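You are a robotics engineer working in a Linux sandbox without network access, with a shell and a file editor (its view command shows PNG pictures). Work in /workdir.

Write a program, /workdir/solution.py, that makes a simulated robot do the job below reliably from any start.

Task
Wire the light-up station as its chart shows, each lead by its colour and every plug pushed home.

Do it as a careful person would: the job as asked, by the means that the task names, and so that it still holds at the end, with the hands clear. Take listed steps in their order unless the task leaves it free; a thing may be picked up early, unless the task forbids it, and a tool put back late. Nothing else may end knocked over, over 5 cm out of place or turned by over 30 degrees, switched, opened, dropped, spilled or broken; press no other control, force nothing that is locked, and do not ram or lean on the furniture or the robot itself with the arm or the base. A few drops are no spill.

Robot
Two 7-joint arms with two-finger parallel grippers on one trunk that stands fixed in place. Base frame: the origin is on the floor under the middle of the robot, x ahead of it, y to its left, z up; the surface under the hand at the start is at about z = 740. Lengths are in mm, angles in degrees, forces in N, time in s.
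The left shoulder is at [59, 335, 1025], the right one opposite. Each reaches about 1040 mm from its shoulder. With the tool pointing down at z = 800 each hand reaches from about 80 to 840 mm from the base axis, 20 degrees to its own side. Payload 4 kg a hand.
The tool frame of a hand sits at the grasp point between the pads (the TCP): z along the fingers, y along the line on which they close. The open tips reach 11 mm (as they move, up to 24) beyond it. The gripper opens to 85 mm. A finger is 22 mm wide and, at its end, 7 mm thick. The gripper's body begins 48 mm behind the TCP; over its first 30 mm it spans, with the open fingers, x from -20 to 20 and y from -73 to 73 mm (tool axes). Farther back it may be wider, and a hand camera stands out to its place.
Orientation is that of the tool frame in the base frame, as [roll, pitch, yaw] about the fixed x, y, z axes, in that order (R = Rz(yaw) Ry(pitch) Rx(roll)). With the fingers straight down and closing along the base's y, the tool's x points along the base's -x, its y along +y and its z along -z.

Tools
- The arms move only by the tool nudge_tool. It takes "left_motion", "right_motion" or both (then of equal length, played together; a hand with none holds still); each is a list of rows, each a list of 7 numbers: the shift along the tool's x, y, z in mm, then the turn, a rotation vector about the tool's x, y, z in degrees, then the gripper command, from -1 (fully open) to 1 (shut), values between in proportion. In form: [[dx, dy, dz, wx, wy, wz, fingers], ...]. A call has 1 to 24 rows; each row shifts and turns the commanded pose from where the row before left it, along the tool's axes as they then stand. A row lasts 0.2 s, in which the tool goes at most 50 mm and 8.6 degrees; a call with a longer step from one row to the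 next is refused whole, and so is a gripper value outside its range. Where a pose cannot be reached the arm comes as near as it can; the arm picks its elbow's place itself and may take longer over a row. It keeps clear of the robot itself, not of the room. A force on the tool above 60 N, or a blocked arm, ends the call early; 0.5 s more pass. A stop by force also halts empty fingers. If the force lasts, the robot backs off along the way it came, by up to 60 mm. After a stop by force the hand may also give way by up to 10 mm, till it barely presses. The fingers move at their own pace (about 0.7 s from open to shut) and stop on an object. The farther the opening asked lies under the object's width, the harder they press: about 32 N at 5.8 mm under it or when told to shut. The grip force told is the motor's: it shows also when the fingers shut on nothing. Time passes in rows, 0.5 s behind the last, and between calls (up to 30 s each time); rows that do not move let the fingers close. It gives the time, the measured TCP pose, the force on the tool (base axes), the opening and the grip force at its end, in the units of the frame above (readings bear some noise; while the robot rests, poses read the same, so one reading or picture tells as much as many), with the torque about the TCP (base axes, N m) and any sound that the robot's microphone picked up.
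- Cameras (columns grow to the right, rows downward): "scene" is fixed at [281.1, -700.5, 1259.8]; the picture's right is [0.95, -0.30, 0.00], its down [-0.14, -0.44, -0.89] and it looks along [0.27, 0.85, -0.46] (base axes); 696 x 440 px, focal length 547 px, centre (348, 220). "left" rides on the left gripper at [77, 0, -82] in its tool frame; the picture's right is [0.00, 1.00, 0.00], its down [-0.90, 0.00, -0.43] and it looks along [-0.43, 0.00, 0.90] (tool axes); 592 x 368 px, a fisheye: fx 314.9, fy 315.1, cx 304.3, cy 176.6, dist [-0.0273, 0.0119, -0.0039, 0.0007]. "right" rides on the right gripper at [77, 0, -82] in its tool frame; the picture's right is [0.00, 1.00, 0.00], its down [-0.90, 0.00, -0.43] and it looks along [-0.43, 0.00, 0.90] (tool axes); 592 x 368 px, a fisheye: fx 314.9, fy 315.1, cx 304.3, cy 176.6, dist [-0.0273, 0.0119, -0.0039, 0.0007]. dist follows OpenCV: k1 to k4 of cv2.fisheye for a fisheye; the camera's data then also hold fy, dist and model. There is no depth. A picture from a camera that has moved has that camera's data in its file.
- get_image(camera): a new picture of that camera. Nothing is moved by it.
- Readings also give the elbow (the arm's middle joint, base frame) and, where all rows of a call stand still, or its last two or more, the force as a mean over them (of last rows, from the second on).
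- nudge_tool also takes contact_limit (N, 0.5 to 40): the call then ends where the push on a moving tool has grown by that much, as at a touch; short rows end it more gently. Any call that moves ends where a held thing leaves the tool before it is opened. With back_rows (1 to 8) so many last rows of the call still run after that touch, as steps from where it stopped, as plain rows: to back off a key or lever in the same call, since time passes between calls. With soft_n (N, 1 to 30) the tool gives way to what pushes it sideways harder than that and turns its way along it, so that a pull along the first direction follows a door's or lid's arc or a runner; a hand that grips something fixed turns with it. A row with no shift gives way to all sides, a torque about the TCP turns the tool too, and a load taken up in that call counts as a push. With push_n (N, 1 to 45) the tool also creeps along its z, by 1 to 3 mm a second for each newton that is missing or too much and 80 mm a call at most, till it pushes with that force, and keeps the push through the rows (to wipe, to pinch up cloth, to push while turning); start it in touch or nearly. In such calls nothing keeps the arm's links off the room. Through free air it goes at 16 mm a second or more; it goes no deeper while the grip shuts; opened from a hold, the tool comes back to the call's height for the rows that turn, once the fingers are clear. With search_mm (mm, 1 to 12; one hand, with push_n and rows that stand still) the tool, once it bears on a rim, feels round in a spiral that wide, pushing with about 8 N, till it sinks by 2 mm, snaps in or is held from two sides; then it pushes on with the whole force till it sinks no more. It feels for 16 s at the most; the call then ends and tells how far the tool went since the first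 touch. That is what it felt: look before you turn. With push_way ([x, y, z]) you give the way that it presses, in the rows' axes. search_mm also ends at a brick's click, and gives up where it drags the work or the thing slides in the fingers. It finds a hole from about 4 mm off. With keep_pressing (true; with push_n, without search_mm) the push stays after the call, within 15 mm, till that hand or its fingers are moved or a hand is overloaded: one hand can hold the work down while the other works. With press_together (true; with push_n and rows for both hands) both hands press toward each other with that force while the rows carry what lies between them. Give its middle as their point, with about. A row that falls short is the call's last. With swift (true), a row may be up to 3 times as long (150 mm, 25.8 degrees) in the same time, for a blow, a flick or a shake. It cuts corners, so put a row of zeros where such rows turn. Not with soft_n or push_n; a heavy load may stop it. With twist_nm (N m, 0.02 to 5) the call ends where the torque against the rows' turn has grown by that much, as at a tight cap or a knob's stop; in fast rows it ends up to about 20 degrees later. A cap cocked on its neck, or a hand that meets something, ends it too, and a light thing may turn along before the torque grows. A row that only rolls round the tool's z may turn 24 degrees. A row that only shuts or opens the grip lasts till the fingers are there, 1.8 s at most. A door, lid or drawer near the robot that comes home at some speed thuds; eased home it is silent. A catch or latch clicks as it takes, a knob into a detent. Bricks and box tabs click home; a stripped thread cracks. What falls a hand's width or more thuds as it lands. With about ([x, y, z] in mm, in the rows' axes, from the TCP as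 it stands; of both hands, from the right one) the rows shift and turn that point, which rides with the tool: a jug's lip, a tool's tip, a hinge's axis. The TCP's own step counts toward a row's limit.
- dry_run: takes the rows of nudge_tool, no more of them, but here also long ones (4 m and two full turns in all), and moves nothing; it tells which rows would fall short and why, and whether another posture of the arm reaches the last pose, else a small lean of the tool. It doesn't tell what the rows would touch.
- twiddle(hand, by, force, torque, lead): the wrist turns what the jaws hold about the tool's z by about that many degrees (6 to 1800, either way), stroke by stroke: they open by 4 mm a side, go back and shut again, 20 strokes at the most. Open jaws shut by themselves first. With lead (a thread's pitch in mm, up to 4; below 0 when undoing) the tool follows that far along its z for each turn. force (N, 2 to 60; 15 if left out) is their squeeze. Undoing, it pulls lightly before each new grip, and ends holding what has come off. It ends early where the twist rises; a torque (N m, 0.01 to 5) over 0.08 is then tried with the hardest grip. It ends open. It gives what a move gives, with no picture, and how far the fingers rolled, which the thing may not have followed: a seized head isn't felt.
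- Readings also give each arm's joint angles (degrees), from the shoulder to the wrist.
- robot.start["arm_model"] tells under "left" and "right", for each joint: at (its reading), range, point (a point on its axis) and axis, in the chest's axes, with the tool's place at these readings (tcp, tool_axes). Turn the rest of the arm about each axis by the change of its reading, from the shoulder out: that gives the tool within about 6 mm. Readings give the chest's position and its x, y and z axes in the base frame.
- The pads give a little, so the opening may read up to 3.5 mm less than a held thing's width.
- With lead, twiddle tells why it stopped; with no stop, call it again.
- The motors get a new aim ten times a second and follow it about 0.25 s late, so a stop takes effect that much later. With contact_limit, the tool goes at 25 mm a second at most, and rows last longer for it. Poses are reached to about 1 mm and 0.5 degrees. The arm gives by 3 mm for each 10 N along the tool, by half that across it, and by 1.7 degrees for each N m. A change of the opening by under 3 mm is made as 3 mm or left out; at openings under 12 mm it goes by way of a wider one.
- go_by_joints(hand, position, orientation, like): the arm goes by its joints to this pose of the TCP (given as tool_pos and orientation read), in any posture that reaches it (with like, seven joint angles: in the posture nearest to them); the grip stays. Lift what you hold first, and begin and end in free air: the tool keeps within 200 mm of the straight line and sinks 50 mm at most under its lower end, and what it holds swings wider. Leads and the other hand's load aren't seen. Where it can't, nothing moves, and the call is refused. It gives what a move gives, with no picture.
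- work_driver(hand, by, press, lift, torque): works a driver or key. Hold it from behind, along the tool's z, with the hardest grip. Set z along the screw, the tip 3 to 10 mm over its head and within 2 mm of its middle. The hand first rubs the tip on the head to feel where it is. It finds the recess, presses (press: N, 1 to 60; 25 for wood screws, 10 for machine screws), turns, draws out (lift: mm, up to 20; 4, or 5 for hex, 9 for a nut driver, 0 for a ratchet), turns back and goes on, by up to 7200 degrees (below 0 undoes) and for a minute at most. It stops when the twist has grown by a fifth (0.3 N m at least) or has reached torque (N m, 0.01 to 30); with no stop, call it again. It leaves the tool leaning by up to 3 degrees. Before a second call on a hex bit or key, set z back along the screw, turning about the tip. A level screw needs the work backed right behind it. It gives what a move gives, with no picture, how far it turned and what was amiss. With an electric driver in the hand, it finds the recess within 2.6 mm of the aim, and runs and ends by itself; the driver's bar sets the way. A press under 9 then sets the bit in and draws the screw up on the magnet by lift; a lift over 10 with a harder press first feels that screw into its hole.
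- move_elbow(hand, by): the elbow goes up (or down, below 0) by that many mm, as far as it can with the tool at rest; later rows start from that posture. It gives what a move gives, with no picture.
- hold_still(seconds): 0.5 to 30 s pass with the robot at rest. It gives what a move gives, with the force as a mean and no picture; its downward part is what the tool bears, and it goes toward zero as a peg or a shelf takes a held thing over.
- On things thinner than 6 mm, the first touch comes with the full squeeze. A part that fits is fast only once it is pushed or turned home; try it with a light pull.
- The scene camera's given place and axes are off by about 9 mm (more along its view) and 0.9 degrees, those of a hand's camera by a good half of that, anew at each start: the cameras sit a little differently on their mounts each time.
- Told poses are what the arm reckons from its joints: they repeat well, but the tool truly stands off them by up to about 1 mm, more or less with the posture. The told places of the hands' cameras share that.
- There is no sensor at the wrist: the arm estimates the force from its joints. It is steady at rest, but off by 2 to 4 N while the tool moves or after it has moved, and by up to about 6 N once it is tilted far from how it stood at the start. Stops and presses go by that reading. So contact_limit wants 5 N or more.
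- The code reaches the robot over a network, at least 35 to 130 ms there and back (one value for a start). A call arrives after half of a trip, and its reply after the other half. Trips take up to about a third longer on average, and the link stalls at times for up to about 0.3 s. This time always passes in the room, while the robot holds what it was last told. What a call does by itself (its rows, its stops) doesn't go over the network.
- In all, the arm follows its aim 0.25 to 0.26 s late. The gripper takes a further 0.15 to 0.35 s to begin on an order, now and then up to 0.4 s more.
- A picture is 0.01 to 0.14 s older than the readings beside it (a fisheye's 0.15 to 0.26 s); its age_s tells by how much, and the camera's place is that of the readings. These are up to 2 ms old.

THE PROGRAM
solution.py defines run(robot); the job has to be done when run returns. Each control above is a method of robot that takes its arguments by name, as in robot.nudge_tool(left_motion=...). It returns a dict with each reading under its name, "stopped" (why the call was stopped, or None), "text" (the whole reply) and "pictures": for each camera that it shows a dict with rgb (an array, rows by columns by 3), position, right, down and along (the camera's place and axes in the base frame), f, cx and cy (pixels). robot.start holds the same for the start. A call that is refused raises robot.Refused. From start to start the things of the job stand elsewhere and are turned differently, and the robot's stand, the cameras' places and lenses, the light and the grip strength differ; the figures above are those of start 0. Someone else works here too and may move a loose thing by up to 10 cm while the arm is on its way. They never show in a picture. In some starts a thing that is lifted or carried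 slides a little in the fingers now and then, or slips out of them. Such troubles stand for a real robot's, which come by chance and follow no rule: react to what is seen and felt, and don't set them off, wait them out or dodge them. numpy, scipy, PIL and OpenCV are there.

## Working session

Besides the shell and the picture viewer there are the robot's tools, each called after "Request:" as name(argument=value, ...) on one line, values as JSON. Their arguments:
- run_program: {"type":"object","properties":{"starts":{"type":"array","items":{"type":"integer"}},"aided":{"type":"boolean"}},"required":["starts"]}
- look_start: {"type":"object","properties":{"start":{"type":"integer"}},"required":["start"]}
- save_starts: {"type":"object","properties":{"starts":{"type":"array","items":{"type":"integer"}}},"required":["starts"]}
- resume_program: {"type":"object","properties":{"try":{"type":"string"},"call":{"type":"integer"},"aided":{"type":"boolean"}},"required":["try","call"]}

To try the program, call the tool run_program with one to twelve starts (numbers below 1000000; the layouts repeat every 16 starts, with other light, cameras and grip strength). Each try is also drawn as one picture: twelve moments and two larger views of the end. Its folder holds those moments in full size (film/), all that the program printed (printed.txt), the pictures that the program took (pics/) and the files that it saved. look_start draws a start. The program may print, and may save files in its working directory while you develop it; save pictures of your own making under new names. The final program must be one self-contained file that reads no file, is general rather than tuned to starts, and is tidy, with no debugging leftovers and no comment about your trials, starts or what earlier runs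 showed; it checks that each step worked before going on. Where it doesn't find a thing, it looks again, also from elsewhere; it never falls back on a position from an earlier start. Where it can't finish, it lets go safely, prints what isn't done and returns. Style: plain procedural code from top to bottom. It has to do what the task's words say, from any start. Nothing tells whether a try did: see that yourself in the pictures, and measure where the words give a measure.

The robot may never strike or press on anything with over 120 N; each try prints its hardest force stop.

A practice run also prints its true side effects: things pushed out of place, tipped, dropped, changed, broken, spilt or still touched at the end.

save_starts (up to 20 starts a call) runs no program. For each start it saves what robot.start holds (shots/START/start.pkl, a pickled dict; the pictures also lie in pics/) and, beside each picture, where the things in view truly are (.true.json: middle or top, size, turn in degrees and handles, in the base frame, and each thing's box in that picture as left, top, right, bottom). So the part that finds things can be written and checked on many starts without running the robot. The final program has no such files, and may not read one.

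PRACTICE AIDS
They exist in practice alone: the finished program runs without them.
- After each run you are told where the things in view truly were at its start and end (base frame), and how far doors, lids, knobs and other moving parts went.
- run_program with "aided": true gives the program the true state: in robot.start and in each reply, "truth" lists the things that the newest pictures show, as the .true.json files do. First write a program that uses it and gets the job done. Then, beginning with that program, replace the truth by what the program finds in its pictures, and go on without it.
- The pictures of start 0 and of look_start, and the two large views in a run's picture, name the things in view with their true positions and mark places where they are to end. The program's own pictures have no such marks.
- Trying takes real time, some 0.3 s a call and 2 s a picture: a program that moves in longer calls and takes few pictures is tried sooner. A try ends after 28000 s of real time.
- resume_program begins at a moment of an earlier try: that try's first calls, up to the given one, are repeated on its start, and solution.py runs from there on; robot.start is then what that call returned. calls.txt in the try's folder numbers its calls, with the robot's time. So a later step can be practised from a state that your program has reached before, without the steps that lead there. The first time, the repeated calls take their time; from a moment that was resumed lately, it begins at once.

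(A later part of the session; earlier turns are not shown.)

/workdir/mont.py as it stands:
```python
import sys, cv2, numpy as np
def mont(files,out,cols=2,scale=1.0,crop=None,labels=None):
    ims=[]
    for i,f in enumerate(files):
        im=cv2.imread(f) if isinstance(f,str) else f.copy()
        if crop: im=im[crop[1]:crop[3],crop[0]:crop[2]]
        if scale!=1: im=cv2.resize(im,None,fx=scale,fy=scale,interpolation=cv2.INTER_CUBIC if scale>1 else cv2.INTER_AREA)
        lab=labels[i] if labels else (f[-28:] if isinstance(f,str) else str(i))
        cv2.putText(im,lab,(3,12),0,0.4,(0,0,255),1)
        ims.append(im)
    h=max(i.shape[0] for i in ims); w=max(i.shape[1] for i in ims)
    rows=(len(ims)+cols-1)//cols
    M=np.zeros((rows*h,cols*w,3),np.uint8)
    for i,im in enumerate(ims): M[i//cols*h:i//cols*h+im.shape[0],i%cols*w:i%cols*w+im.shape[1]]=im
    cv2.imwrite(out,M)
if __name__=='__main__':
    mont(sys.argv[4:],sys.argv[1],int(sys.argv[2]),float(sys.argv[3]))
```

View /workdir/v/a.png

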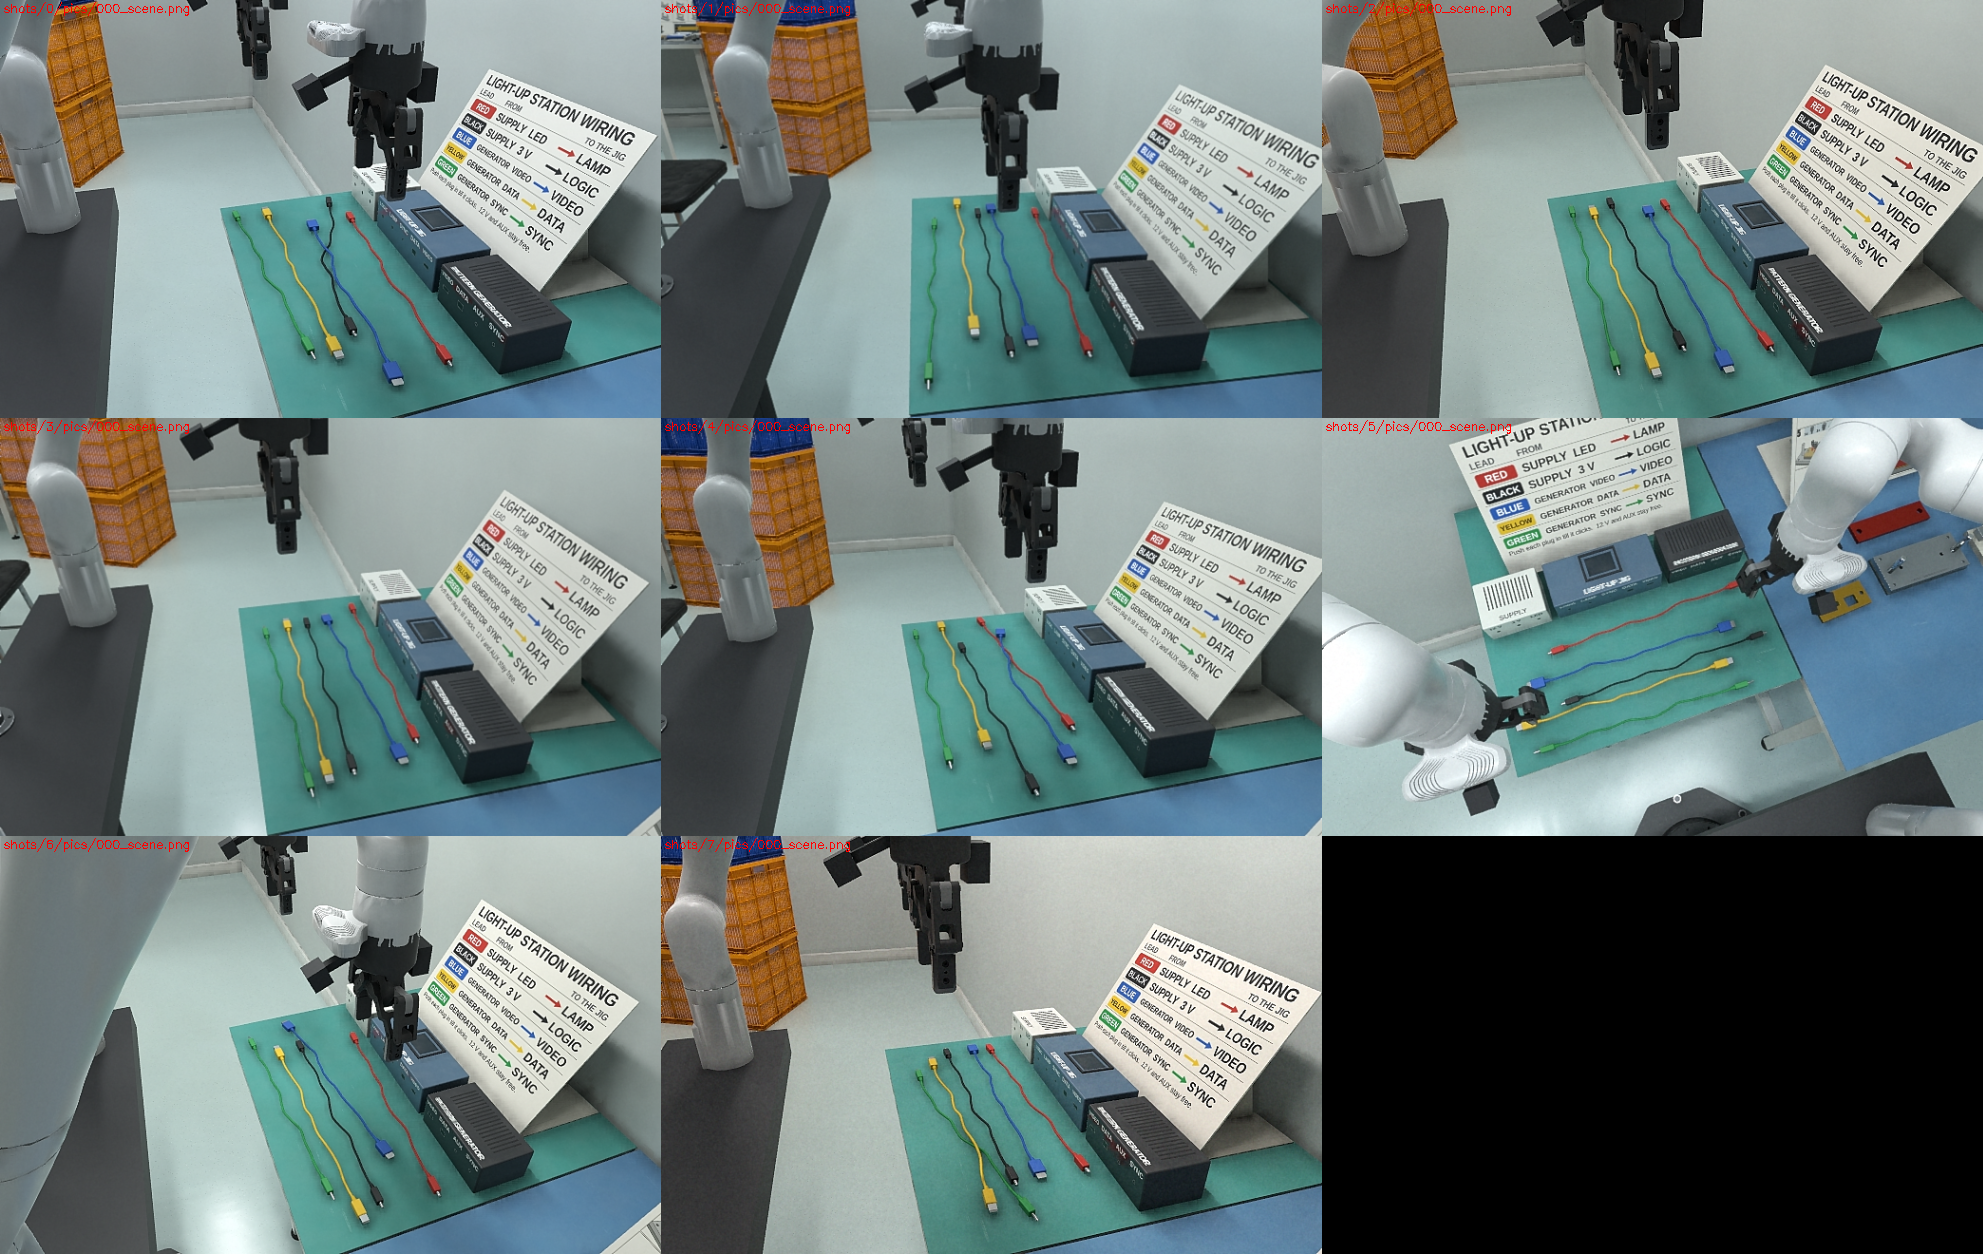

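View /workdir/v/b.png

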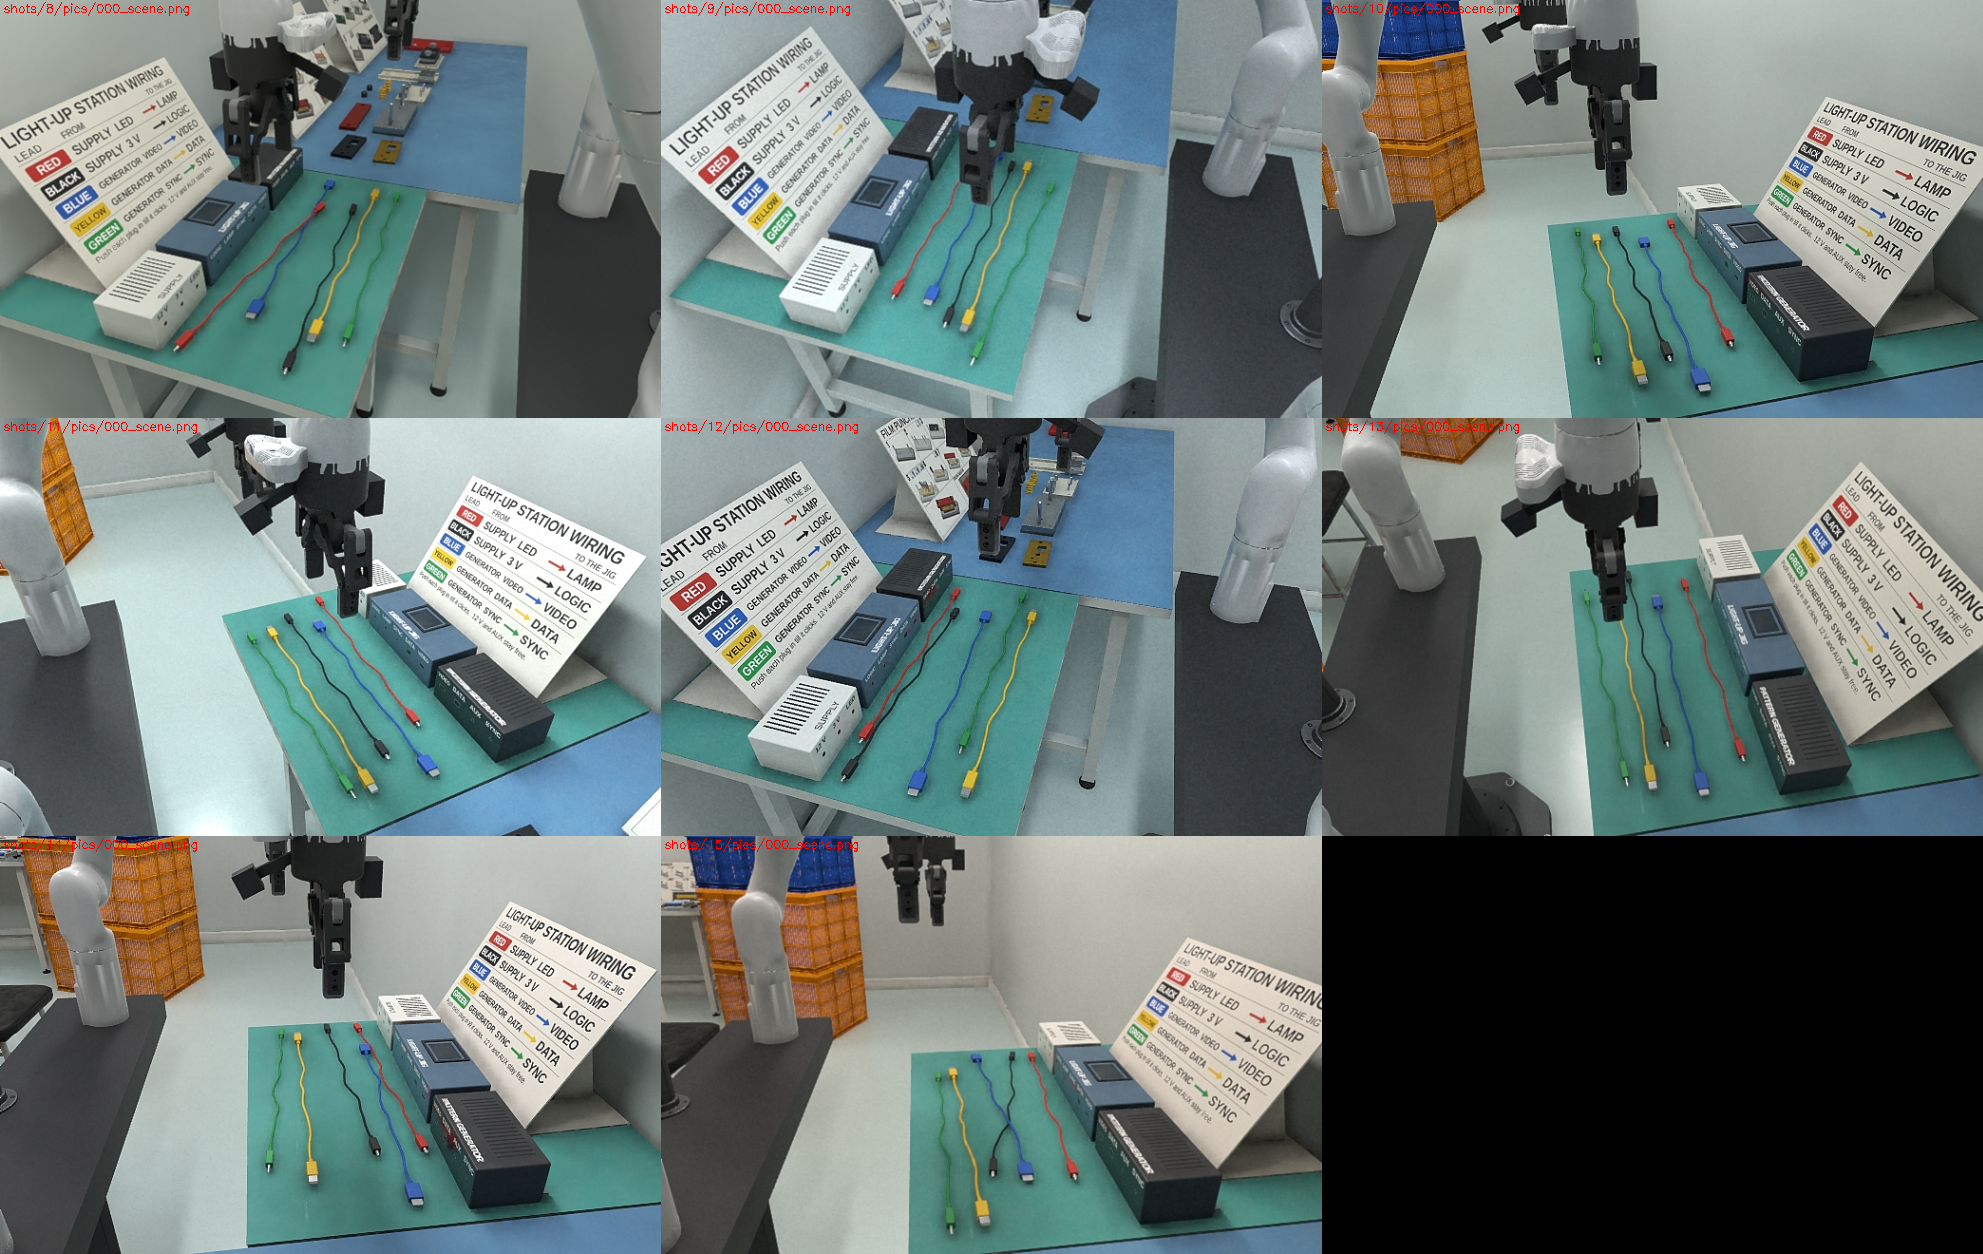

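```bash
cd /workdir; python3 mont.py v/a.png 3 1 shots/{0,1,2,3,4,5}/pics/000_{left,right}.png; python3 - <<'E'
import json,pickle,glob
for s in range(16):
    T={}
    for f in glob.glob(f'shots/{s}/pics/*.true.json'):
        for t in json.load(open(f))['things']:
            T[(t['name'],tuple(t['centre']))]=t
    d=pickle.load(open(f'shots/{s}/start.pkl','rb'))
    print(s,d['left_tool_pos'],d['right_tool_pos'],d['chest position'],d['left_joint angles'],d['right_joint angles'])
    for c in ['red','black','blue','yellow','green']:
        print('   ',c,[(t['centre'],t['yaw'],t['tilt']) for k,t in T.items() if k[0]==c+' plug'])
    print('   ',[(k[0],k[1],t.get('yaw')) for k,t in T.items() if 'plug' not in k[0] and 'lead' not in k[0]][:3])
E
```

```text
0 [435.7, 147.2, 1064.0] [510.7, -186.3, 1009.9] [-0.1, -0.1, 1024.9] [-8.5, 21.7, -50.0, 84.4, 16.7, 81.6, 138.1] [-12.1, 32.3, -50.0, 81.3, 24.7, 77.8, 141.3]
    red [([619.0, 176.0, 746.0], -2.0, 90), ([607.0, -227.0, 746.0], 178.0, 90)]
    black [([598.0, 252.0, 746.0], -13.0, 90), ([505.0, -134.0, 746.0], 179.0, 90)]
    blue [([537.0, 166.0, 746.0], -4.0, 89), ([527.0, -235.0, 745.0], 176.0, 90)]
    yellow [([462.0, 238.0, 746.0], 1.0, 90), ([469.0, -168.0, 746.0], -179.0, 90)]
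    green [([401.0, 249.0, 745.0], 5.0, 90), ([435.0, -157.0, 745.0], -175.0, 90)]
    [('brass guide plate', (500.0, -445.0, 744.0), -86.0)]
1 [496.9, 219.8, 1051.8] [492.7, -229.7, 1009.1] [-0.0, -0.0, 1024.8] [-7.9, 23.2, -33.3, 80.3, 12.6, 80.3, 154.6] [-24.8, 32.9, -62.1, 87.0, 29.4, 77.9, 140.1]
    red [([637.0, 185.0, 746.0], -2.0, 90), ([621.0, -218.0, 746.0], 178.0, 90)]
    black [([515.0, 199.0, 746.0], 0.0, 90), ([514.0, -204.0, 746.0], 180.0, 90)]
    blue [([547.0, 217.0, 745.0], 0.0, 90), ([547.0, -185.0, 745.0], -180.0, 90)]
    yellow [([475.0, 251.0, 746.0], -1.0, 90), ([469.0, -155.0, 746.0], 179.0, 90)]
    green [([422.0, 165.0, 745.0], -3.0, 90), ([400.0, -241.0, 745.0], 177.0, 90)]
    [('brass guide plate', (500.0, -445.0, 744.0), -86.0)]
2 [444.5, 313.0, 1101.3] [451.5, -88.3, 1105.2] [0.2, 0.2, 1024.7] [-49.0, 32.7, -89.0, 83.9, 32.8, 94.5, 143.1] [17.2, 21.9, -22.8, 70.1, 8.3, 89.5, 141.4]
    red [([606.0, 297.0, 746.0], 3.0, 90), ([630.0, -105.0, 746.0], -177.0, 90)]
    black [([499.0, 335.0, 746.0], 2.0, 90), ([510.0, -67.0, 746.0], -178.0, 90)]
    blue [([566.0, 282.0, 745.0], -1.0, 90), ([557.0, -120.0, 745.0], 179.0, 90)]
    yellow [([458.0, 308.0, 746.0], 0.0, 90), ([459.0, -98.0, 746.0], -180.0, 90)]
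    green [([417.0, 328.0, 745.0], -1.0, 90), ([411.0, -79.0, 745.0], 179.0, 90)]
    [('brass guide plate', (500.0, -345.0, 744.0), -86.0)]
3 [475.9, 262.3, 1056.6] [432.0, -157.2, 1105.9] [-0.2, 0.1, 1025.0] [-24.1, 22.2, -48.7, 84.8, 16.8, 80.5, 154.7] [0.1, 16.2, -34.0, 79.3, 9.0, 87.2, 146.5]
    red [([629.0, 233.0, 746.0], -1.0, 90), ([625.0, -169.0, 746.0], 179.0, 90)]
    black [([517.0, 195.0, 746.0], -1.0, 90), ([512.0, -208.0, 746.0], 179.0, 90)]
    blue [([562.0, 199.0, 745.0], 4.0, 90), ([589.0, -202.0, 745.0], -176.0, 90)]
    yellow [([474.0, 193.0, 746.0], 0.0, 90), ([473.0, -213.0, 746.0], 180.0, 90)]
    green [([425.0, 177.0, 745.0], 3.0, 90), ([444.0, -230.0, 745.0], -177.0, 90)]
    []
4 [421.6, 183.0, 1081.4] [504.2, -200.6, 1040.1] [0.1, 0.1, 1025.0] [-1.7, 13.1, -30.3, 86.9, 6.7, 81.7, 151.2] [-13.7, 29.2, -49.2, 79.2, 21.9, 81.4, 144.9]
    red [([551.0, 258.0, 746.0], 8.0, 90), ([605.0, -140.0, 746.0], -175.0, 90)]
    black [([487.0, 146.0, 746.0], 3.0, 90), ([508.0, -256.0, 746.0], -177.0, 90)]
    blue [([580.0, 191.0, 746.0], -12.0, 87), ([575.0, -209.0, 745.0], -179.0, 90)]
    yellow [([460.0, 256.0, 746.0], 1.0, 90), ([467.0, -150.0, 746.0], -179.0, 90)]
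    green [([401.0, 231.0, 745.0], 1.0, 90), ([408.0, -176.0, 745.0], -179.0, 90)]
    [('brass guide plate', (500.0, -445.0, 744.0), -86.0)]
5 [402.2, 222.1, 1099.3] [497.2, -220.3, 1015.3] [0.1, 0.0, 1024.8] [-40.1, 26.7, -87.8, 88.4, 26.7, 90.3, 132.8] [-22.6, 32.9, -61.1, 85.0, 29.0, 79.1, 139.9]
    red [([593.0, 159.0, 746.0], 3.0, 90), ([611.0, -243.0, 746.0], -177.0, 90)]
    black [([482.0, 160.0, 746.0], 1.0, 90), ([488.0, -242.0, 746.0], -179.0, 90)]
    blue [([538.0, 216.0, 745.0], -1.0, 90), ([528.0, -186.0, 745.0], 179.0, 90)]
    yellow [([464.0, 255.0, 746.0], -1.0, 90), ([455.0, -151.0, 746.0], 179.0, 90)]
    green [([408.0, 233.0, 745.0], -1.0, 90), ([401.0, -174.0, 745.0], 179.0, 90)]
    [('brass guide plate', (500.0, -445.0, 744.0), -86.0)]
6 [494.9, 223.9, 1063.2] [513.0, -179.1, 1040.7] [-0.1, -0.0, 1024.9] [-24.6, 32.9, -67.5, 78.5, 30.1, 88.0, 139.6] [-8.4, 30.3, -45.8, 76.2, 21.4, 82.3, 143.8]
    red [([631.0, 158.0, 746.0], -4.0, 90), ([607.0, -244.0, 746.0], 176.0, 90)]
    black [([508.0, 172.0, 746.0], 2.0, 90), ([511.0, -230.0, 746.0], -180.0, 90)]
    blue [([505.0, 249.0, 745.0], 15.0, 90), ([562.0, -148.0, 745.0], -171.0, 90)]
    yellow [([459.0, 162.0, 746.0], 2.0, 90), ([475.0, -244.0, 746.0], -178.0, 90)]
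    green [([411.0, 217.0, 745.0], 4.0, 90), ([443.0, -188.0, 745.0], -176.0, 90)]
    [('brass guide plate', (500.0, -445.0, 744.0), -86.0)]
7 [433.9, 152.6, 1070.0] [406.6, -215.0, 1085.4] [-0.1, -0.1, 1024.7] [-3.8, 18.7, -40.7, 84.3, 12.2, 81.5, 142.8] [-35.3, 20.3, -73.9, 89.7, 19.5, 84.7, 140.6]
    red [([595.0, 233.0, 746.0], 4.0, 90), ([626.0, -169.0, 746.0], -176.0, 90)]
    black [([501.0, 235.0, 746.0], 2.0, 90), ([515.0, -167.0, 746.0], -178.0, 90)]
    blue [([559.0, 241.0, 745.0], 0.0, 90), ([557.0, -161.0, 745.0], 180.0, 90)]
    yellow [([463.0, 198.0, 746.0], -1.0, 90), ([471.0, -206.0, 746.0], 176.0, 90)]
    green [([429.0, 161.0, 745.0], 2.0, 90), ([516.0, -235.0, 745.0], -167.0, 90)]
    [('brass guide plate', (500.0, -445.0, 744.0), -86.0)]
8 [511.7, 183.0, 1029.6] [429.9, -162.0, 1080.8] [0.2, 0.0, 1024.7] [-7.0, 29.1, -41.2, 78.3, 19.0, 79.5, 146.0] [-10.0, 18.9, -48.0, 83.8, 14.0, 83.6, 141.8]
    red [([636.0, 256.0, 746.0], -8.0, 90), ([570.0, -142.0, 748.0], 169.0, 89)]
    black [([475.0, 242.0, 746.0], 4.0, 90), ([504.0, -160.0, 746.0], -176.0, 90)]
    blue [([567.0, 161.0, 745.0], 2.0, 90), ([584.0, -240.0, 745.0], -178.0, 90)]
    yellow [([461.0, 175.0, 746.0], 2.0, 90), ([476.0, -231.0, 746.0], -178.0, 90)]
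    green [([413.0, 167.0, 745.0], 2.0, 90), ([431.0, -239.0, 745.0], -178.0, 90)]
    [('brass guide plate', (500.0, -445.0, 744.0), -86.0)]
9 [427.8, 168.9, 1095.1] [480.1, -254.8, 1017.9] [-0.0, -0.2, 1024.9] [4.4, 13.9, -25.0, 82.9, 5.8, 84.5, 150.5] [-32.1, 33.2, -69.5, 89.1, 31.6, 79.8, 140.0]
    red [([613.0, 128.0, 746.0], -2.0, 90), ([597.0, -274.0, 746.0], 178.0, 90)]
    black [([511.0, 154.0, 746.0], 0.0, 90), ([511.0, -249.0, 746.0], -180.0, 90)]
    blue [([553.0, 120.0, 745.0], -1.0, 90), ([549.0, -282.0, 745.0], 179.0, 90)]
    yellow [([478.0, 151.0, 746.0], 0.0, 90), ([476.0, -255.0, 746.0], 180.0, 90)]
    green [([446.0, 202.0, 745.0], -5.0, 90), ([413.0, -204.0, 745.0], 175.0, 90)]
    [('brass guide plate', (500.0, -495.0, 744.0), -86.0)]
10 [446.6, 109.7, 1044.1] [495.5, -224.4, 1007.4] [0.1, 0.2, 1024.9] [13.2, 21.1, -23.9, 82.7, 8.6, 78.0, 142.5] [-20.7, 30.5, -54.7, 86.6, 25.2, 75.9, 143.6]
    red [([681.0, 179.0, 746.0], -4.0, 90), ([655.0, -223.0, 746.0], 176.0, 90)]
    black [([561.0, 170.0, 746.0], 0.0, 90), ([562.0, -233.0, 746.0], -180.0, 90)]
    blue [([607.0, 106.0, 745.0], -2.0, 90), ([590.0, -295.0, 745.0], 178.0, 90)]
    yellow [([517.0, 141.0, 746.0], 0.0, 90), ([517.0, -265.0, 746.0], -180.0, 90)]
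    green [([484.0, 193.0, 745.0], -2.0, 90), ([470.0, -214.0, 745.0], 178.0, 90)]
    [('brass guide plate', (550.0, -495.0, 744.0), -86.0)]
11 [435.9, 146.4, 1048.0] [422.1, -184.1, 1065.4] [0.1, -0.0, 1025.1] [-4.3, 20.5, -42.7, 86.8, 14.0, 78.1, 140.4] [-14.0, 16.6, -47.5, 89.1, 12.3, 79.7, 145.5]
    red [([595.0, 257.0, 746.0], 0.0, 90), ([594.0, -145.0, 746.0], 180.0, 90)]
    black [([504.0, 219.0, 746.0], 1.0, 90), ([512.0, -184.0, 746.0], -179.0, 90)]
    blue [([555.0, 164.0, 745.0], 1.0, 90), ([561.0, -238.0, 745.0], -179.0, 90)]
    yellow [([455.0, 180.0, 746.0], 1.0, 90), ([463.0, -225.0, 746.0], -179.0, 90)]
    green [([410.0, 185.0, 745.0], 3.0, 90), ([433.0, -221.0, 745.0], -177.0, 90)]
    [('brass guide plate', (500.0, -445.0, 744.0), -86.0)]
12 [437.9, 140.4, 1106.4] [415.4, -196.0, 1075.5] [0.1, -0.0, 1024.8] [1.5, 18.4, -36.2, 77.0, 10.8, 88.0, 143.4] [-24.2, 18.1, -60.3, 89.0, 15.8, 82.1, 143.0]
    red [([637.0, 185.0, 746.0], -1.0, 90), ([632.0, -217.0, 746.0], 179.0, 90)]
    black [([628.0, 253.0, 746.0], -3.0, 90), ([610.0, -149.0, 746.0], 178.0, 90)]
    blue [([525.0, 245.0, 745.0], 3.0, 90), ([547.0, -157.0, 745.0], -177.0, 90)]
    yellow [([454.0, 226.0, 746.0], 0.0, 90), ([456.0, -180.0, 746.0], -180.0, 90)]
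    green [([486.0, 158.0, 745.0], 1.0, 90), ([491.0, -249.0, 745.0], -179.0, 90)]
    [('brass guide plate', (500.0, -445.0, 744.0), -86.0)]
13 [502.9, 206.7, 1034.9] [433.8, -154.1, 1101.7] [0.1, -0.0, 1024.6] [-8.8, 26.0, -38.1, 80.8, 16.0, 78.6, 150.4] [-0.3, 16.8, -35.3, 79.6, 9.7, 86.5, 145.5]
    red [([617.0, 210.0, 746.0], 1.0, 90), ([622.0, -193.0, 746.0], -179.0, 90)]
    black [([501.0, 255.0, 746.0], 1.0, 90), ([507.0, -148.0, 746.0], -179.0, 90)]
    blue [([549.0, 165.0, 745.0], 0.0, 90), ([547.0, -237.0, 745.0], 180.0, 90)]
    yellow [([466.0, 192.0, 746.0], 1.0, 90), ([471.0, -214.0, 746.0], -179.0, 90)]
    green [([406.0, 206.0, 745.0], 4.0, 90), ([432.0, -201.0, 745.0], -176.0, 90)]
    []
14 [445.6, 114.0, 1073.8] [484.0, -247.0, 1043.6] [-0.1, 0.0, 1024.9] [9.9, 20.5, -28.3, 78.8, 9.7, 83.1, 142.0] [-31.0, 33.5, -71.7, 84.5, 31.8, 84.6, 139.4]
    red [([612.0, 206.0, 746.0], 6.0, 90), ([636.0, -195.0, 746.0], -177.0, 90)]
    black [([545.0, 210.0, 746.0], 3.0, 90), ([564.0, -192.0, 746.0], -177.0, 90)]
    blue [([609.0, 109.0, 745.0], -2.0, 90), ([596.0, -293.0, 745.0], 178.0, 90)]
    yellow [([478.0, 170.0, 746.0], -2.0, 90), ([466.0, -236.0, 746.0], 178.0, 90)]
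    green [([446.0, 202.0, 745.0], -5.0, 90), ([408.0, -203.0, 745.0], 175.0, 90)]
    [('brass guide plate', (500.0, -495.0, 744.0), -86.0)]
15 [438.4, 138.3, 1047.6] [393.9, -237.9, 1111.4] [0.1, -0.0, 1024.8] [-4.0, 21.9, -44.5, 85.7, 15.5, 78.7, 138.4] [128.2, -28.2, 79.8, 91.5, 27.7, 93.4, 132.1]
    red [([636.0, 137.0, 746.0], -4.0, 90), ([607.0, -265.0, 746.0], 176.0, 90)]
    black [([595.0, 145.0, 746.0], -15.0, 90), ([495.0, -244.0, 746.0], 170.0, 90)]
    blue [([515.0, 144.0, 745.0], 3.0, 90), ([540.0, -257.0, 745.0], 178.0, 90)]
    yellow [([460.0, 71.0, 746.0], 1.0, 90), ([468.0, -335.0, 746.0], -179.0, 90)]
    green [([430.0, 65.0, 745.0], 0.0, 90), ([427.0, -342.0, 745.0], 180.0, 90)]
    []
```

View /workdir/v/a.png

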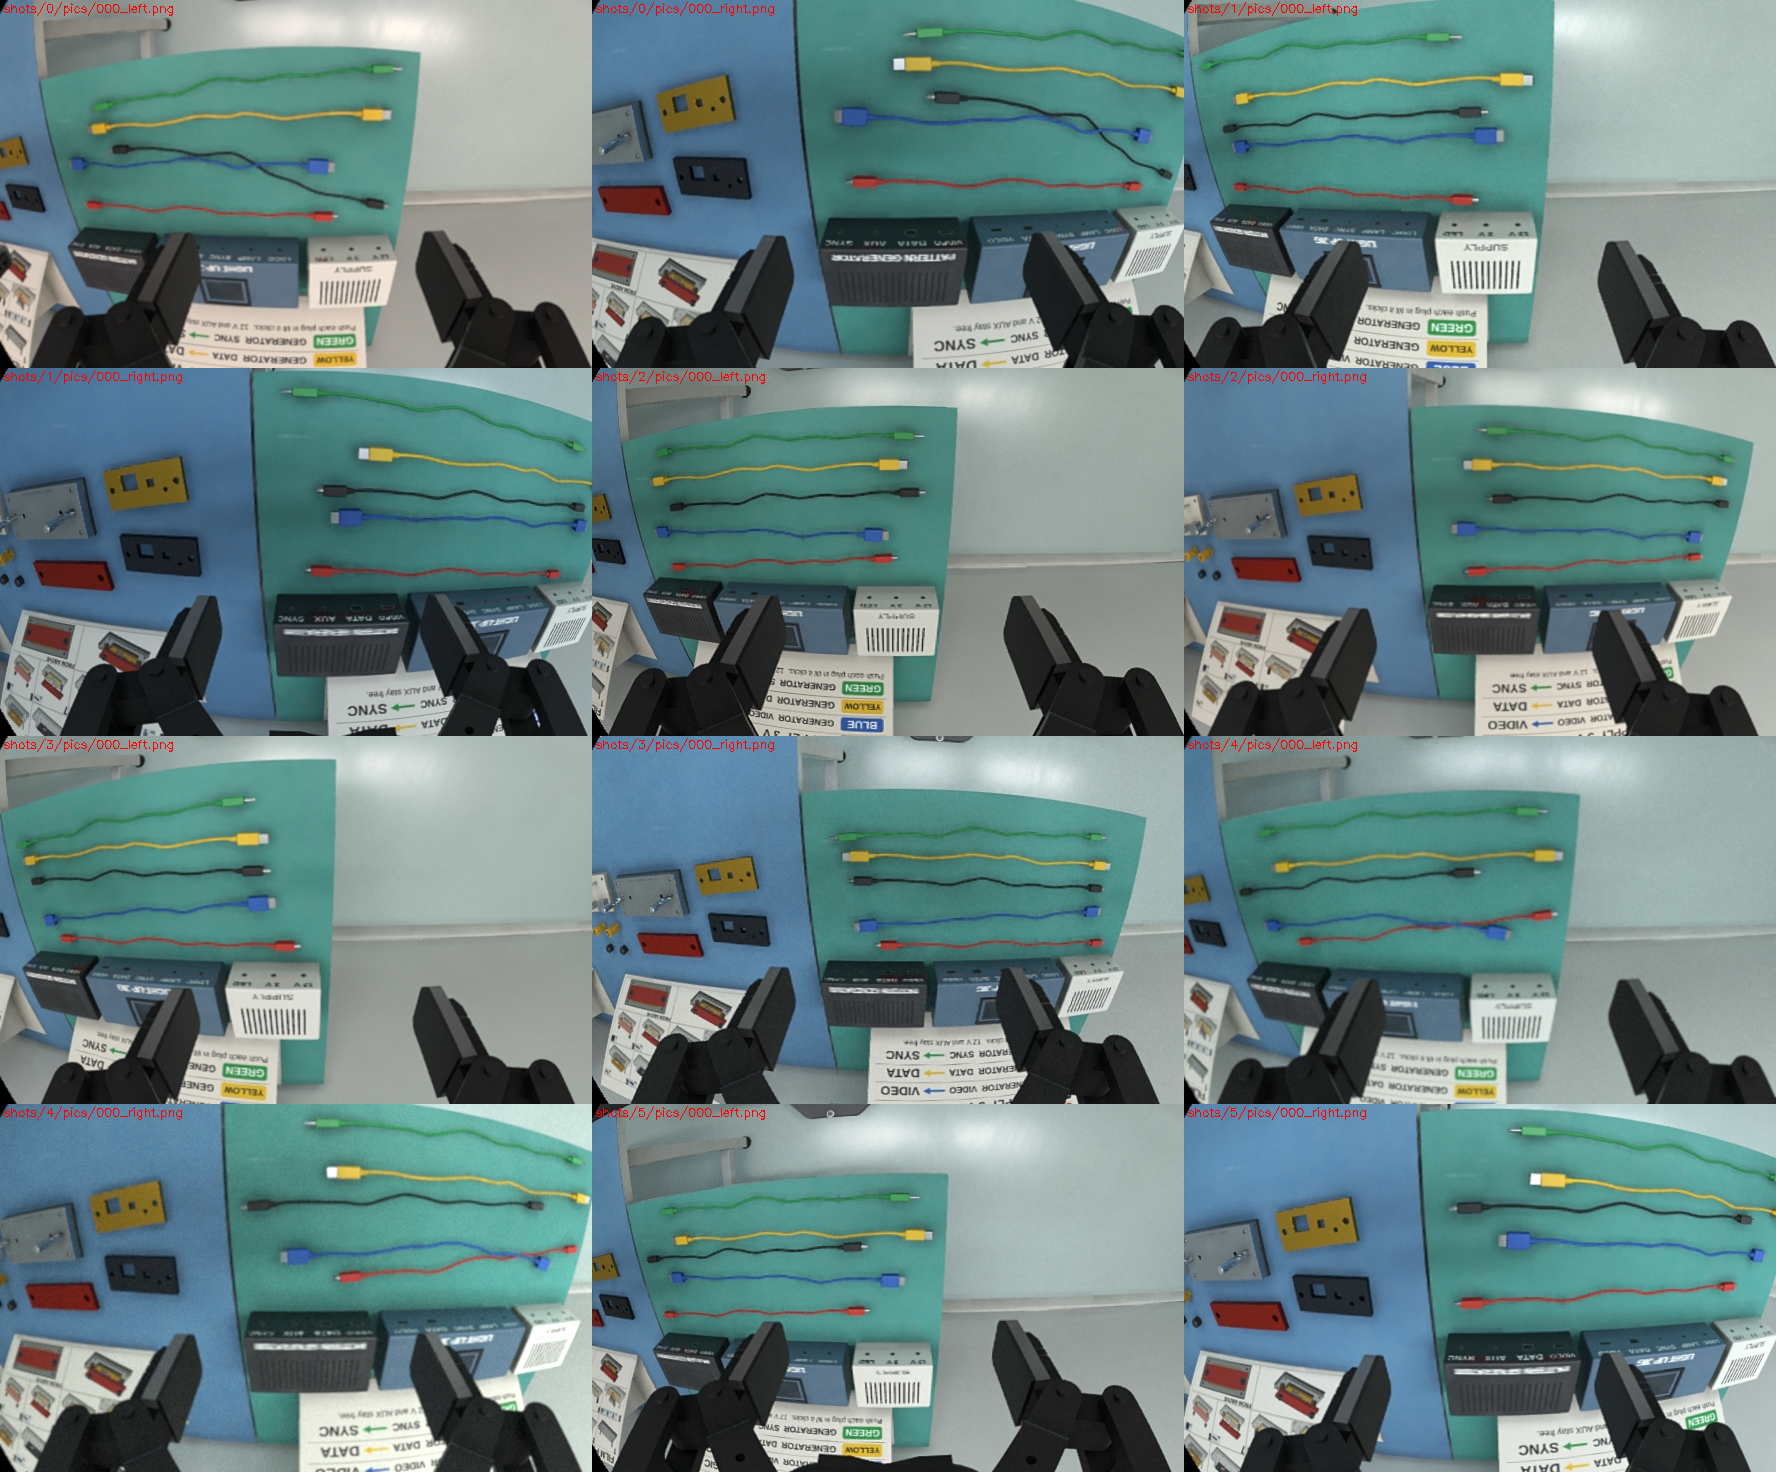

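```bash
cd /workdir; cat > lib0.py <<'E'
import numpy as np, cv2, pickle, time
from scipy.spatial.transform import Rotation as Rot
UP=np.array([0,0,1.])
S={}
def note(r):
    S['r']=r
    return r
def pose(hand):
    r=S['r']
    return np.array(r[hand+'_tool_pos'],float), Rot.from_euler('xyz',r[hand+'_orientation'],degrees=True).as_matrix()
def axes(yaw,lean=0,flip=False):
    a,b=np.radians([yaw,lean])
    f=np.array([np.cos(a),np.sin(a),0])
    z=-UP*np.cos(b)+f*np.sin(b); x=-f*np.cos(b)-UP*np.sin(b)
    if flip: x=-x
    return np.column_stack([x,np.cross(z,x),z])
def gripcmd(mm): return float(np.clip(1-2*mm/85.,-1,1))
def rows_to(p0,R0,p1,R1,g,step=40,turn=8,n=None):
    w=Rot.from_matrix(R0.T@R1).as_rotvec()
    n=n or max(1,int(np.ceil(max(np.linalg.norm(p1-p0)/step,np.degrees(np.linalg.norm(w))/turn))))
    rows=[];R=R0
    for i in range(n):
        rows.append([*map(float,R.T@(p1-p0)/n),*map(float,np.degrees(w/n)),g])
        R=R@Rot.from_rotvec(w/n).as_matrix()
    return rows
def move(robot,hand,p,R,mm,step=40,**kw):
    p0,R0=pose(hand)
    rows=rows_to(p0,R0,np.array(p,float),R,gripcmd(mm),step)
    for i in range(0,len(rows),24):
        t=time.time()
        r=note(robot.nudge_tool(**{hand+'_motion':rows[i:i+24]},**kw))
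        if r['stopped']: print('STOP',r['stopped']); break
    q,Q=pose(hand)
    print(hand,'to',np.round(p,1),'at',q,'rot err',np.round(np.degrees(Rot.from_matrix(Q.T@R).as_rotvec()),2),r[hand+'_joint angles'],r[hand+'_wrist_force'],r[hand+'_opening'],list(r.get('pictures',{}).keys()),round(time.time()-t,2))
    return r
def snap(robot,cam,name):
    r=robot.get_image(camera=cam)
    pic=r['pictures'][cam]
    d=dict(pic=pic,r={k:v for k,v in S['r'].items() if k!='pictures'},truth=r.get('truth'))
    pickle.dump(d,open(name+'.pkl','wb'))
    cv2.imwrite(name+'.png',pic['rgb'][...,::-1])
    return r
E
cat lib0.py > solution.py; cat >> solution.py <<'E'
def run(robot):
    note(robot.start)
    r=move(robot,'left',[450,330,1050],axes(30),85)
    print(r['text']); print(r.keys())
    for i,y in enumerate([-200,-140,-60,20]):
        move(robot,'right',[610,y,830],axes(0,35),85)
        r=snap(robot,'right',f'face{i}')
    print(r['text']); print(r.keys())
    snap(robot,'scene','sc0')
    move(robot,'right',[500,-200,850],axes(-90,0),85)
    move(robot,'right',[470,-168,775],axes(-90,0),85)
    snap(robot,'right','ye0')
    move(robot,'right',[527,-235,775],axes(-90,0),85)
    snap(robot,'right','bl0')
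    snap(robot,'scene','sc1')
    move(robot,'right',[527,-235,850],axes(-90,0),85)
    move(robot,'right',[450,-330,1000],axes(-30,0),85)
    for i,y in enumerate([180,100,20]):
        move(robot,'left',[610,y,830],axes(0,35),85)
        r=snap(robot,'left',f'facel{i}')
    move(robot,'left',[500,200,850],axes(90,0),85)
    move(robot,'left',[462,238,775],axes(90,0),85)
    snap(robot,'left','ye1')
    move(robot,'left',[537,166,775],axes(90,0),85)
    snap(robot,'left','bl1')
    move(robot,'left',[500,200,850],axes(90,0),85)
E
```

```text
(no output)
```

Request:
run_program(starts=[0], aided=true)

```text
start 0: the program ran to its end; ended at 32 s after 30 calls; force stops 0; side effects: none; picture: runs/002_start0/film.png
truly, at the start (base frame, mm): red lead middle [613.0, -26.0, 742.0]; red plug middle [619.0, 176.0, 746.0], turned -2.0 degrees; red plug middle [607.0, -227.0, 746.0], turned 178.0 degrees; blue lead middle [532.0, -34.0, 744.0]; blue plug middle [537.0, 166.0, 746.0], turned -4.0 degrees; blue plug middle [527.0, -235.0, 745.0], turned 176.0 degrees; black lead middle [541.0, 62.0, 742.0]; black plug middle [598.0, 252.0, 746.0], turned -13.0 degrees; black plug middle [505.0, -134.0, 746.0], turned 179.0 degrees; yellow lead middle [466.0, 35.0, 742.0]; yellow plug middle [462.0, 238.0, 746.0], turned 1.0 degrees; yellow plug middle [469.0, -168.0, 746.0], turned -179.0 degrees; green lead middle [419.0, 46.0, 742.0]; green plug middle [401.0, 249.0, 745.0], turned 5.0 degrees; green plug middle [435.0, -157.0, 745.0], turned -175.0 degrees; brass guide plate middle [500.0, -445.0, 744.0], turned -86.0 degrees
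truly, at the end (base frame, mm): red lead middle [613.0, -26.0, 742.0]; red plug middle [619.0, 176.0, 746.0], turned -2.0 degrees; red plug middle [607.0, -227.0, 746.0], turned 178.0 degrees; blue lead middle [532.0, -34.0, 744.0]; blue plug middle [537.0, 166.0, 746.0], turned -4.0 degrees; blue plug middle [527.0, -235.0, 745.0], turned 176.0 degrees; black lead middle [541.0, 62.0, 742.0]; black plug middle [598.0, 252.0, 746.0], turned -13.0 degrees; black plug middle [505.0, -134.0, 746.0], turned 179.0 degrees; yellow lead middle [466.0, 35.0, 742.0]; yellow plug middle [462.0, 238.0, 746.0], turned 1.0 degrees; yellow plug middle [469.0, -168.0, 746.0], turned -179.0 degrees; green lead middle [419.0, 46.0, 742.0]; green plug middle [401.0, 249.0, 745.0], turned 5.0 degrees; green plug middle [435.0, -157.0, 745.0], turned -175.0 degrees; brass guide plate middle [500.0, -445.0, 744.0], turned -86.0 degrees
 tool's z of", 'chest position', 'chest axes', 'truth', 'pictures'])
right to [ 610 -200  830] at [ 609.5 -200.   829.4] rot err [-0.06 -0.2  -0.08] [13.6, 37.0, -7.8, 115.9, 112.6, 16.4, 52.7] [-0.5, 0.1, -1.2] 85.2 [] 1.45
right to [ 610 -140  830] at [ 610.  -139.5  829.8] rot err [0.06 0.3  0.08] [23.6, 38.5, -4.9, 111.7, 98.3, 18.1, 60.1] [-0.2, -0.7, -0.2] 85.2 [] 0.5
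right to [610 -60 830] at [610.  -60.1 830.3] rot err [0.16 0.1  0.08] [29.2, 42.0, -9.8, 103.1, 80.9, 25.9, 72.6] [-1.2, -0.6, 1.2] 85.2 [] 0.67
right to [610  20 830] at [610.2  19.7 830. ] rot err [ 0.06 -0.1   0.08] [34.2, 47.1, -14.5, 91.9, 71.3, 35.0, 79.6] [0.1, 0.4, -0.7] 85.2 [] 0.67
taken
dict_keys(['stopped', 'text', 'taken', 'truth', 'pictures'])
right to [ 500 -200  850] at [ 498.8 -199.1  851.2] rot err [ 0.1 -0.1 -0.2] [1.8, 35.3, -22.1, 99.9, 17.0, 47.9, 58.1] [1.7, -1.5, -1.3] 85.2 [] 1.37
right to [ 470 -168  775] at [ 470.4 -168.7  774.6] rot err [-0.1  0.2 -0.1] [9.3, 41.7, -17.9, 106.4, 21.0, 35.3, 49.6] [1.7, -1.6, -0.5] 85.2 [] 0.6
right to [ 527 -235  775] at [ 526.9 -235.   774.4] rot err [-0.3 -0.  -0.1] [-1.2, 45.0, -19.5, 99.0, 21.4, 40.1, 60.3] [0.0, -0.5, -1.6] 85.2 [] 0.65
right to [ 527 -235  850] at [ 527.  -235.7  850.6] rot err [ 0.4 -0.2  0.4] [-3.7, 37.3, -23.2, 96.4, 18.2, 49.6, 63.4] [0.2, -0.3, -2.2] 85.2 [] 0.6
right to [ 450 -330 1000] at [ 450.1 -329.8 1000.2] rot err [ 0.1  0.1 -0.1] [-34.8, 19.6, -46.4, 98.3, 15.2, 68.5, 134.4] [2.1, 0.8, -1.0] 85.2 [] 1.1
left to [610 180 830] at [609.1 179.8 829.2] rot err [ 0.33 -0.4  -0.25] [21.1, 37.1, -1.3, 114.4, 106.9, 13.9, 54.8] [0.4, 1.4, -1.1] 85.2 [] 1.66
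left to [610 100 830] at [610.2 101.7 830.7] rot err [0.2 0.1 0. ] [30.9, 39.6, -0.9, 107.8, 84.8, 18.2, 69.0] [1.8, -0.8, -1.3] 85.2 [] 0.92
left to [610  20 830] at [609.4  20.  830.1] rot err [-0.23 -0.1   0.25] [34.7, 43.8, -7.6, 98.1, 72.2, 27.5, 77.8] [2.7, 0.3, -1.2] 85.2 [] 0.69
left to [500 200 850] at [500.8 200.8 849.4] rot err [-0.2 -0.  -0.5] [3.9, 35.1, -18.6, 99.8, 14.6, 47.3, 61.2] [2.7, 0.0, -0.4] 85.2 [] 1.8
left to [462 238 775] at [461.4 237.1 774.3] rot err [-0.   0.   0.4] [2.4, 39.1, -15.0, 112.3, 18.6, 30.9, 59.4] [2.5, 1.2, 0.9] 85.2 [] 0.71
left to [537 166 775] at [536.8 165.2 775. ] rot err [ 0.2  0.  -0.1] [9.1, 46.6, -15.9, 93.2, 16.9, 42.6, 57.2] [1.2, 2.0, 0.4] 85.2 [] 0.67
left to [500 200 850] at [499.7 201.  849.5] rot err [-0.  -0.2  0. ] [3.4, 35.0, -19.1, 99.9, 14.6, 47.4, 60.8] [1.1, 0.2, 0.3] 85.2 [] 0.63
```

```bash
cd /workdir; ls runs/002_start0 runs/002_start0/*/; head -30 runs/002_start0/printed.txt; cat runs/002_start0/calls.txt | head; cd runs/002_start0; python3 ../../mont.py ../../v/a.png 3 1.1 face?.png facel?.png sc0.png sc1.png;  python3 ../../mont.py ../../v/b.png 2 1.5 ye?.png bl?.png
```

```text
runs/002_start0:
bl0.pkl
bl0.png
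bl1.pkl
bl1.png
calls.txt
face0.pkl
face0.png
face1.pkl
face1.png
face2.pkl
face2.png
face3.pkl
face3.png
facel0.pkl
facel0.png
facel1.pkl
facel1.png
facel2.pkl
facel2.png
film
film.png
pics
printed.txt
sc0.pkl
sc0.png
sc1.pkl
sc1.png
solution.py
ye0.pkl
ye0.png
ye1.pkl
ye1.png

runs/002_start0/film/:
00_0s.png
01_5s.png
02_5s.png
03_9s.png
04_15s.png
05_15s.png
06_15s.png
07_15s.png
08_21s.png
09_28s.png
10_28s.png
11_32s.png

runs/002_start0/pics/:
000_left.json
000_left.png
000_right.json
000_right.png
000_scene.json
000_scene.png
004_right.json
004_right.png
006_right.json
006_right.png
008_right.json
008_right.png
010_right.json
010_right.png
011_scene.json
011_scene.png
014_right.json
014_right.png
017_right.json
017_right.png
018_scene.json
018_scene.png
023_left.json
023_left.png
025_left.json
025_left.png
027_left.json
027_left.png
031_left.json
031_left.png
033_left.json
033_left.png
left to [ 450  330 1050] at [ 450.2  329.8 1050.2] rot err [-0.2  0.1 -0. ] [-31.3, 15.6, -40.4, 91.6, 10.3, 76.5, 139.5] [1.6, 0.7, -0.7] 85.2 [] 1.16
time_s: 2.3
left_tool_pos: [450.2, 329.8, 1050.2]
left_orientation: [-179.8, 0.1, -150.0]
left_wrist_force: [1.6, 0.7, -0.7]
left_wrist_torque: [-0.31, 0.24, 0.17]
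left_opening: 85.2
left_finger_force: 0.1
left_joint angles: [-31.3, 15.6, -40.4, 91.6, 10.3, 76.5, 139.5]
left_elbow: [149.1, 392.1, 1431.0]
right_tool_pos: [510.7, -186.4, 1009.9]
right_orientation: [-180.0, 0.0, 179.9]
right_wrist_force: [0.9, 0.2, -1.9]
right_wrist_torque: [0.02, 0.12, -0.06]
right_opening: 85.2
right_finger_force: 0.1
right_joint angles: [-12.1, 32.3, -50.0, 81.3, 24.7, 77.7, 141.3]
right_elbow: [274.0, -383.8, 1383.2]
left joints allow a turn about the tool's z of: [90.0, -330.0]
chest position: [-0.1, -0.1, 1024.9]
chest axes: [[1.0, 0.0, 0.0], [0.0, 1.0, 0.0], [0.0, 0.0, 1.0]]
dict_keys(['stopped', 'text', 'time_s', 'left_tool_pos', 'left_orientation', 'left_wrist_force', 'left_wrist_torque', 'left_opening', 'left_finger_force', 'left_joint angles', 'left_elbow', 'right_tool_pos', 'right_orientation', 'right_wrist_force', 'right_wrist_torque', 'right_opening', 'right_finger_force', 'right_joint angles', 'right_elbow', "left joints allow a turn about the tool's z of", 'chest position', 'chest axes', 'truth', 'pictures'])
right to [ 610 -200  830] at [ 609.5 -200.   829.4] rot err [-0.06 -0.2  -0.08] [13.6, 37.0, -7.8, 115.9, 112.6, 16.4, 52.7] [-0.5, 0.1, -1.2] 85.2 [] 1.45
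right to [ 610 -140  830] at [ 610.  -139.5  829.8] rot err [0.06 0.3  0.08] [23.6, 38.5, -4.9, 111.7, 98.3, 18.1, 60.1] [-0.2, -0.7, -0.2] 85.2 [] 0.5
right to [610 -60 830] at [610.  -60.1 830.3] rot err [0.16 0.1  0.08] [29.2, 42.0, -9.8, 103.1, 80.9, 25.9, 72.6] [-1.2, -0.6, 1.2] 85.2 [] 0.67
right to [610  20 830] at [610.2  19.7 830. ] rot err [ 0.06 -0.1   0.08] [34.2, 47.1, -14.5, 91.9, 71.3, 35.0, 79.6] [0.1, 0.4, -0.7] 85.2 [] 0.67
taken
dict_keys(['stopped', 'text', 'taken', 'truth', 'pictures'])
right to [ 500 -200  850] at [ 498.8 -199.1  851.2] rot err [ 0.1 -0.1 -0.2] [1.8, 35.3, -22.1, 99.9, 17.0, 47.9, 58.1] [1.7, -1.5, -1.3] 85.2 [] 1.37
right to [ 470 -168  775] at [ 470.4 -168.7  774.6] rot err [-0.1  0.2 -0.1] [9.3, 41.7, -17.9, 106.4, 21.0, 35.3, 49.6] [1.7, -1.6, -0.5] 85.2 [] 0.6
1 2.3 s nudge_tool
2 5.2 s nudge_tool
3 5.3 s get_image
4 6.2 s nudge_tool
5 6.3 s get_image
6 7.7 s nudge_tool
7 7.7 s get_image
8 9.1 s nudge_tool
9 9.1 s get_image
10 9.2 s get_image
```

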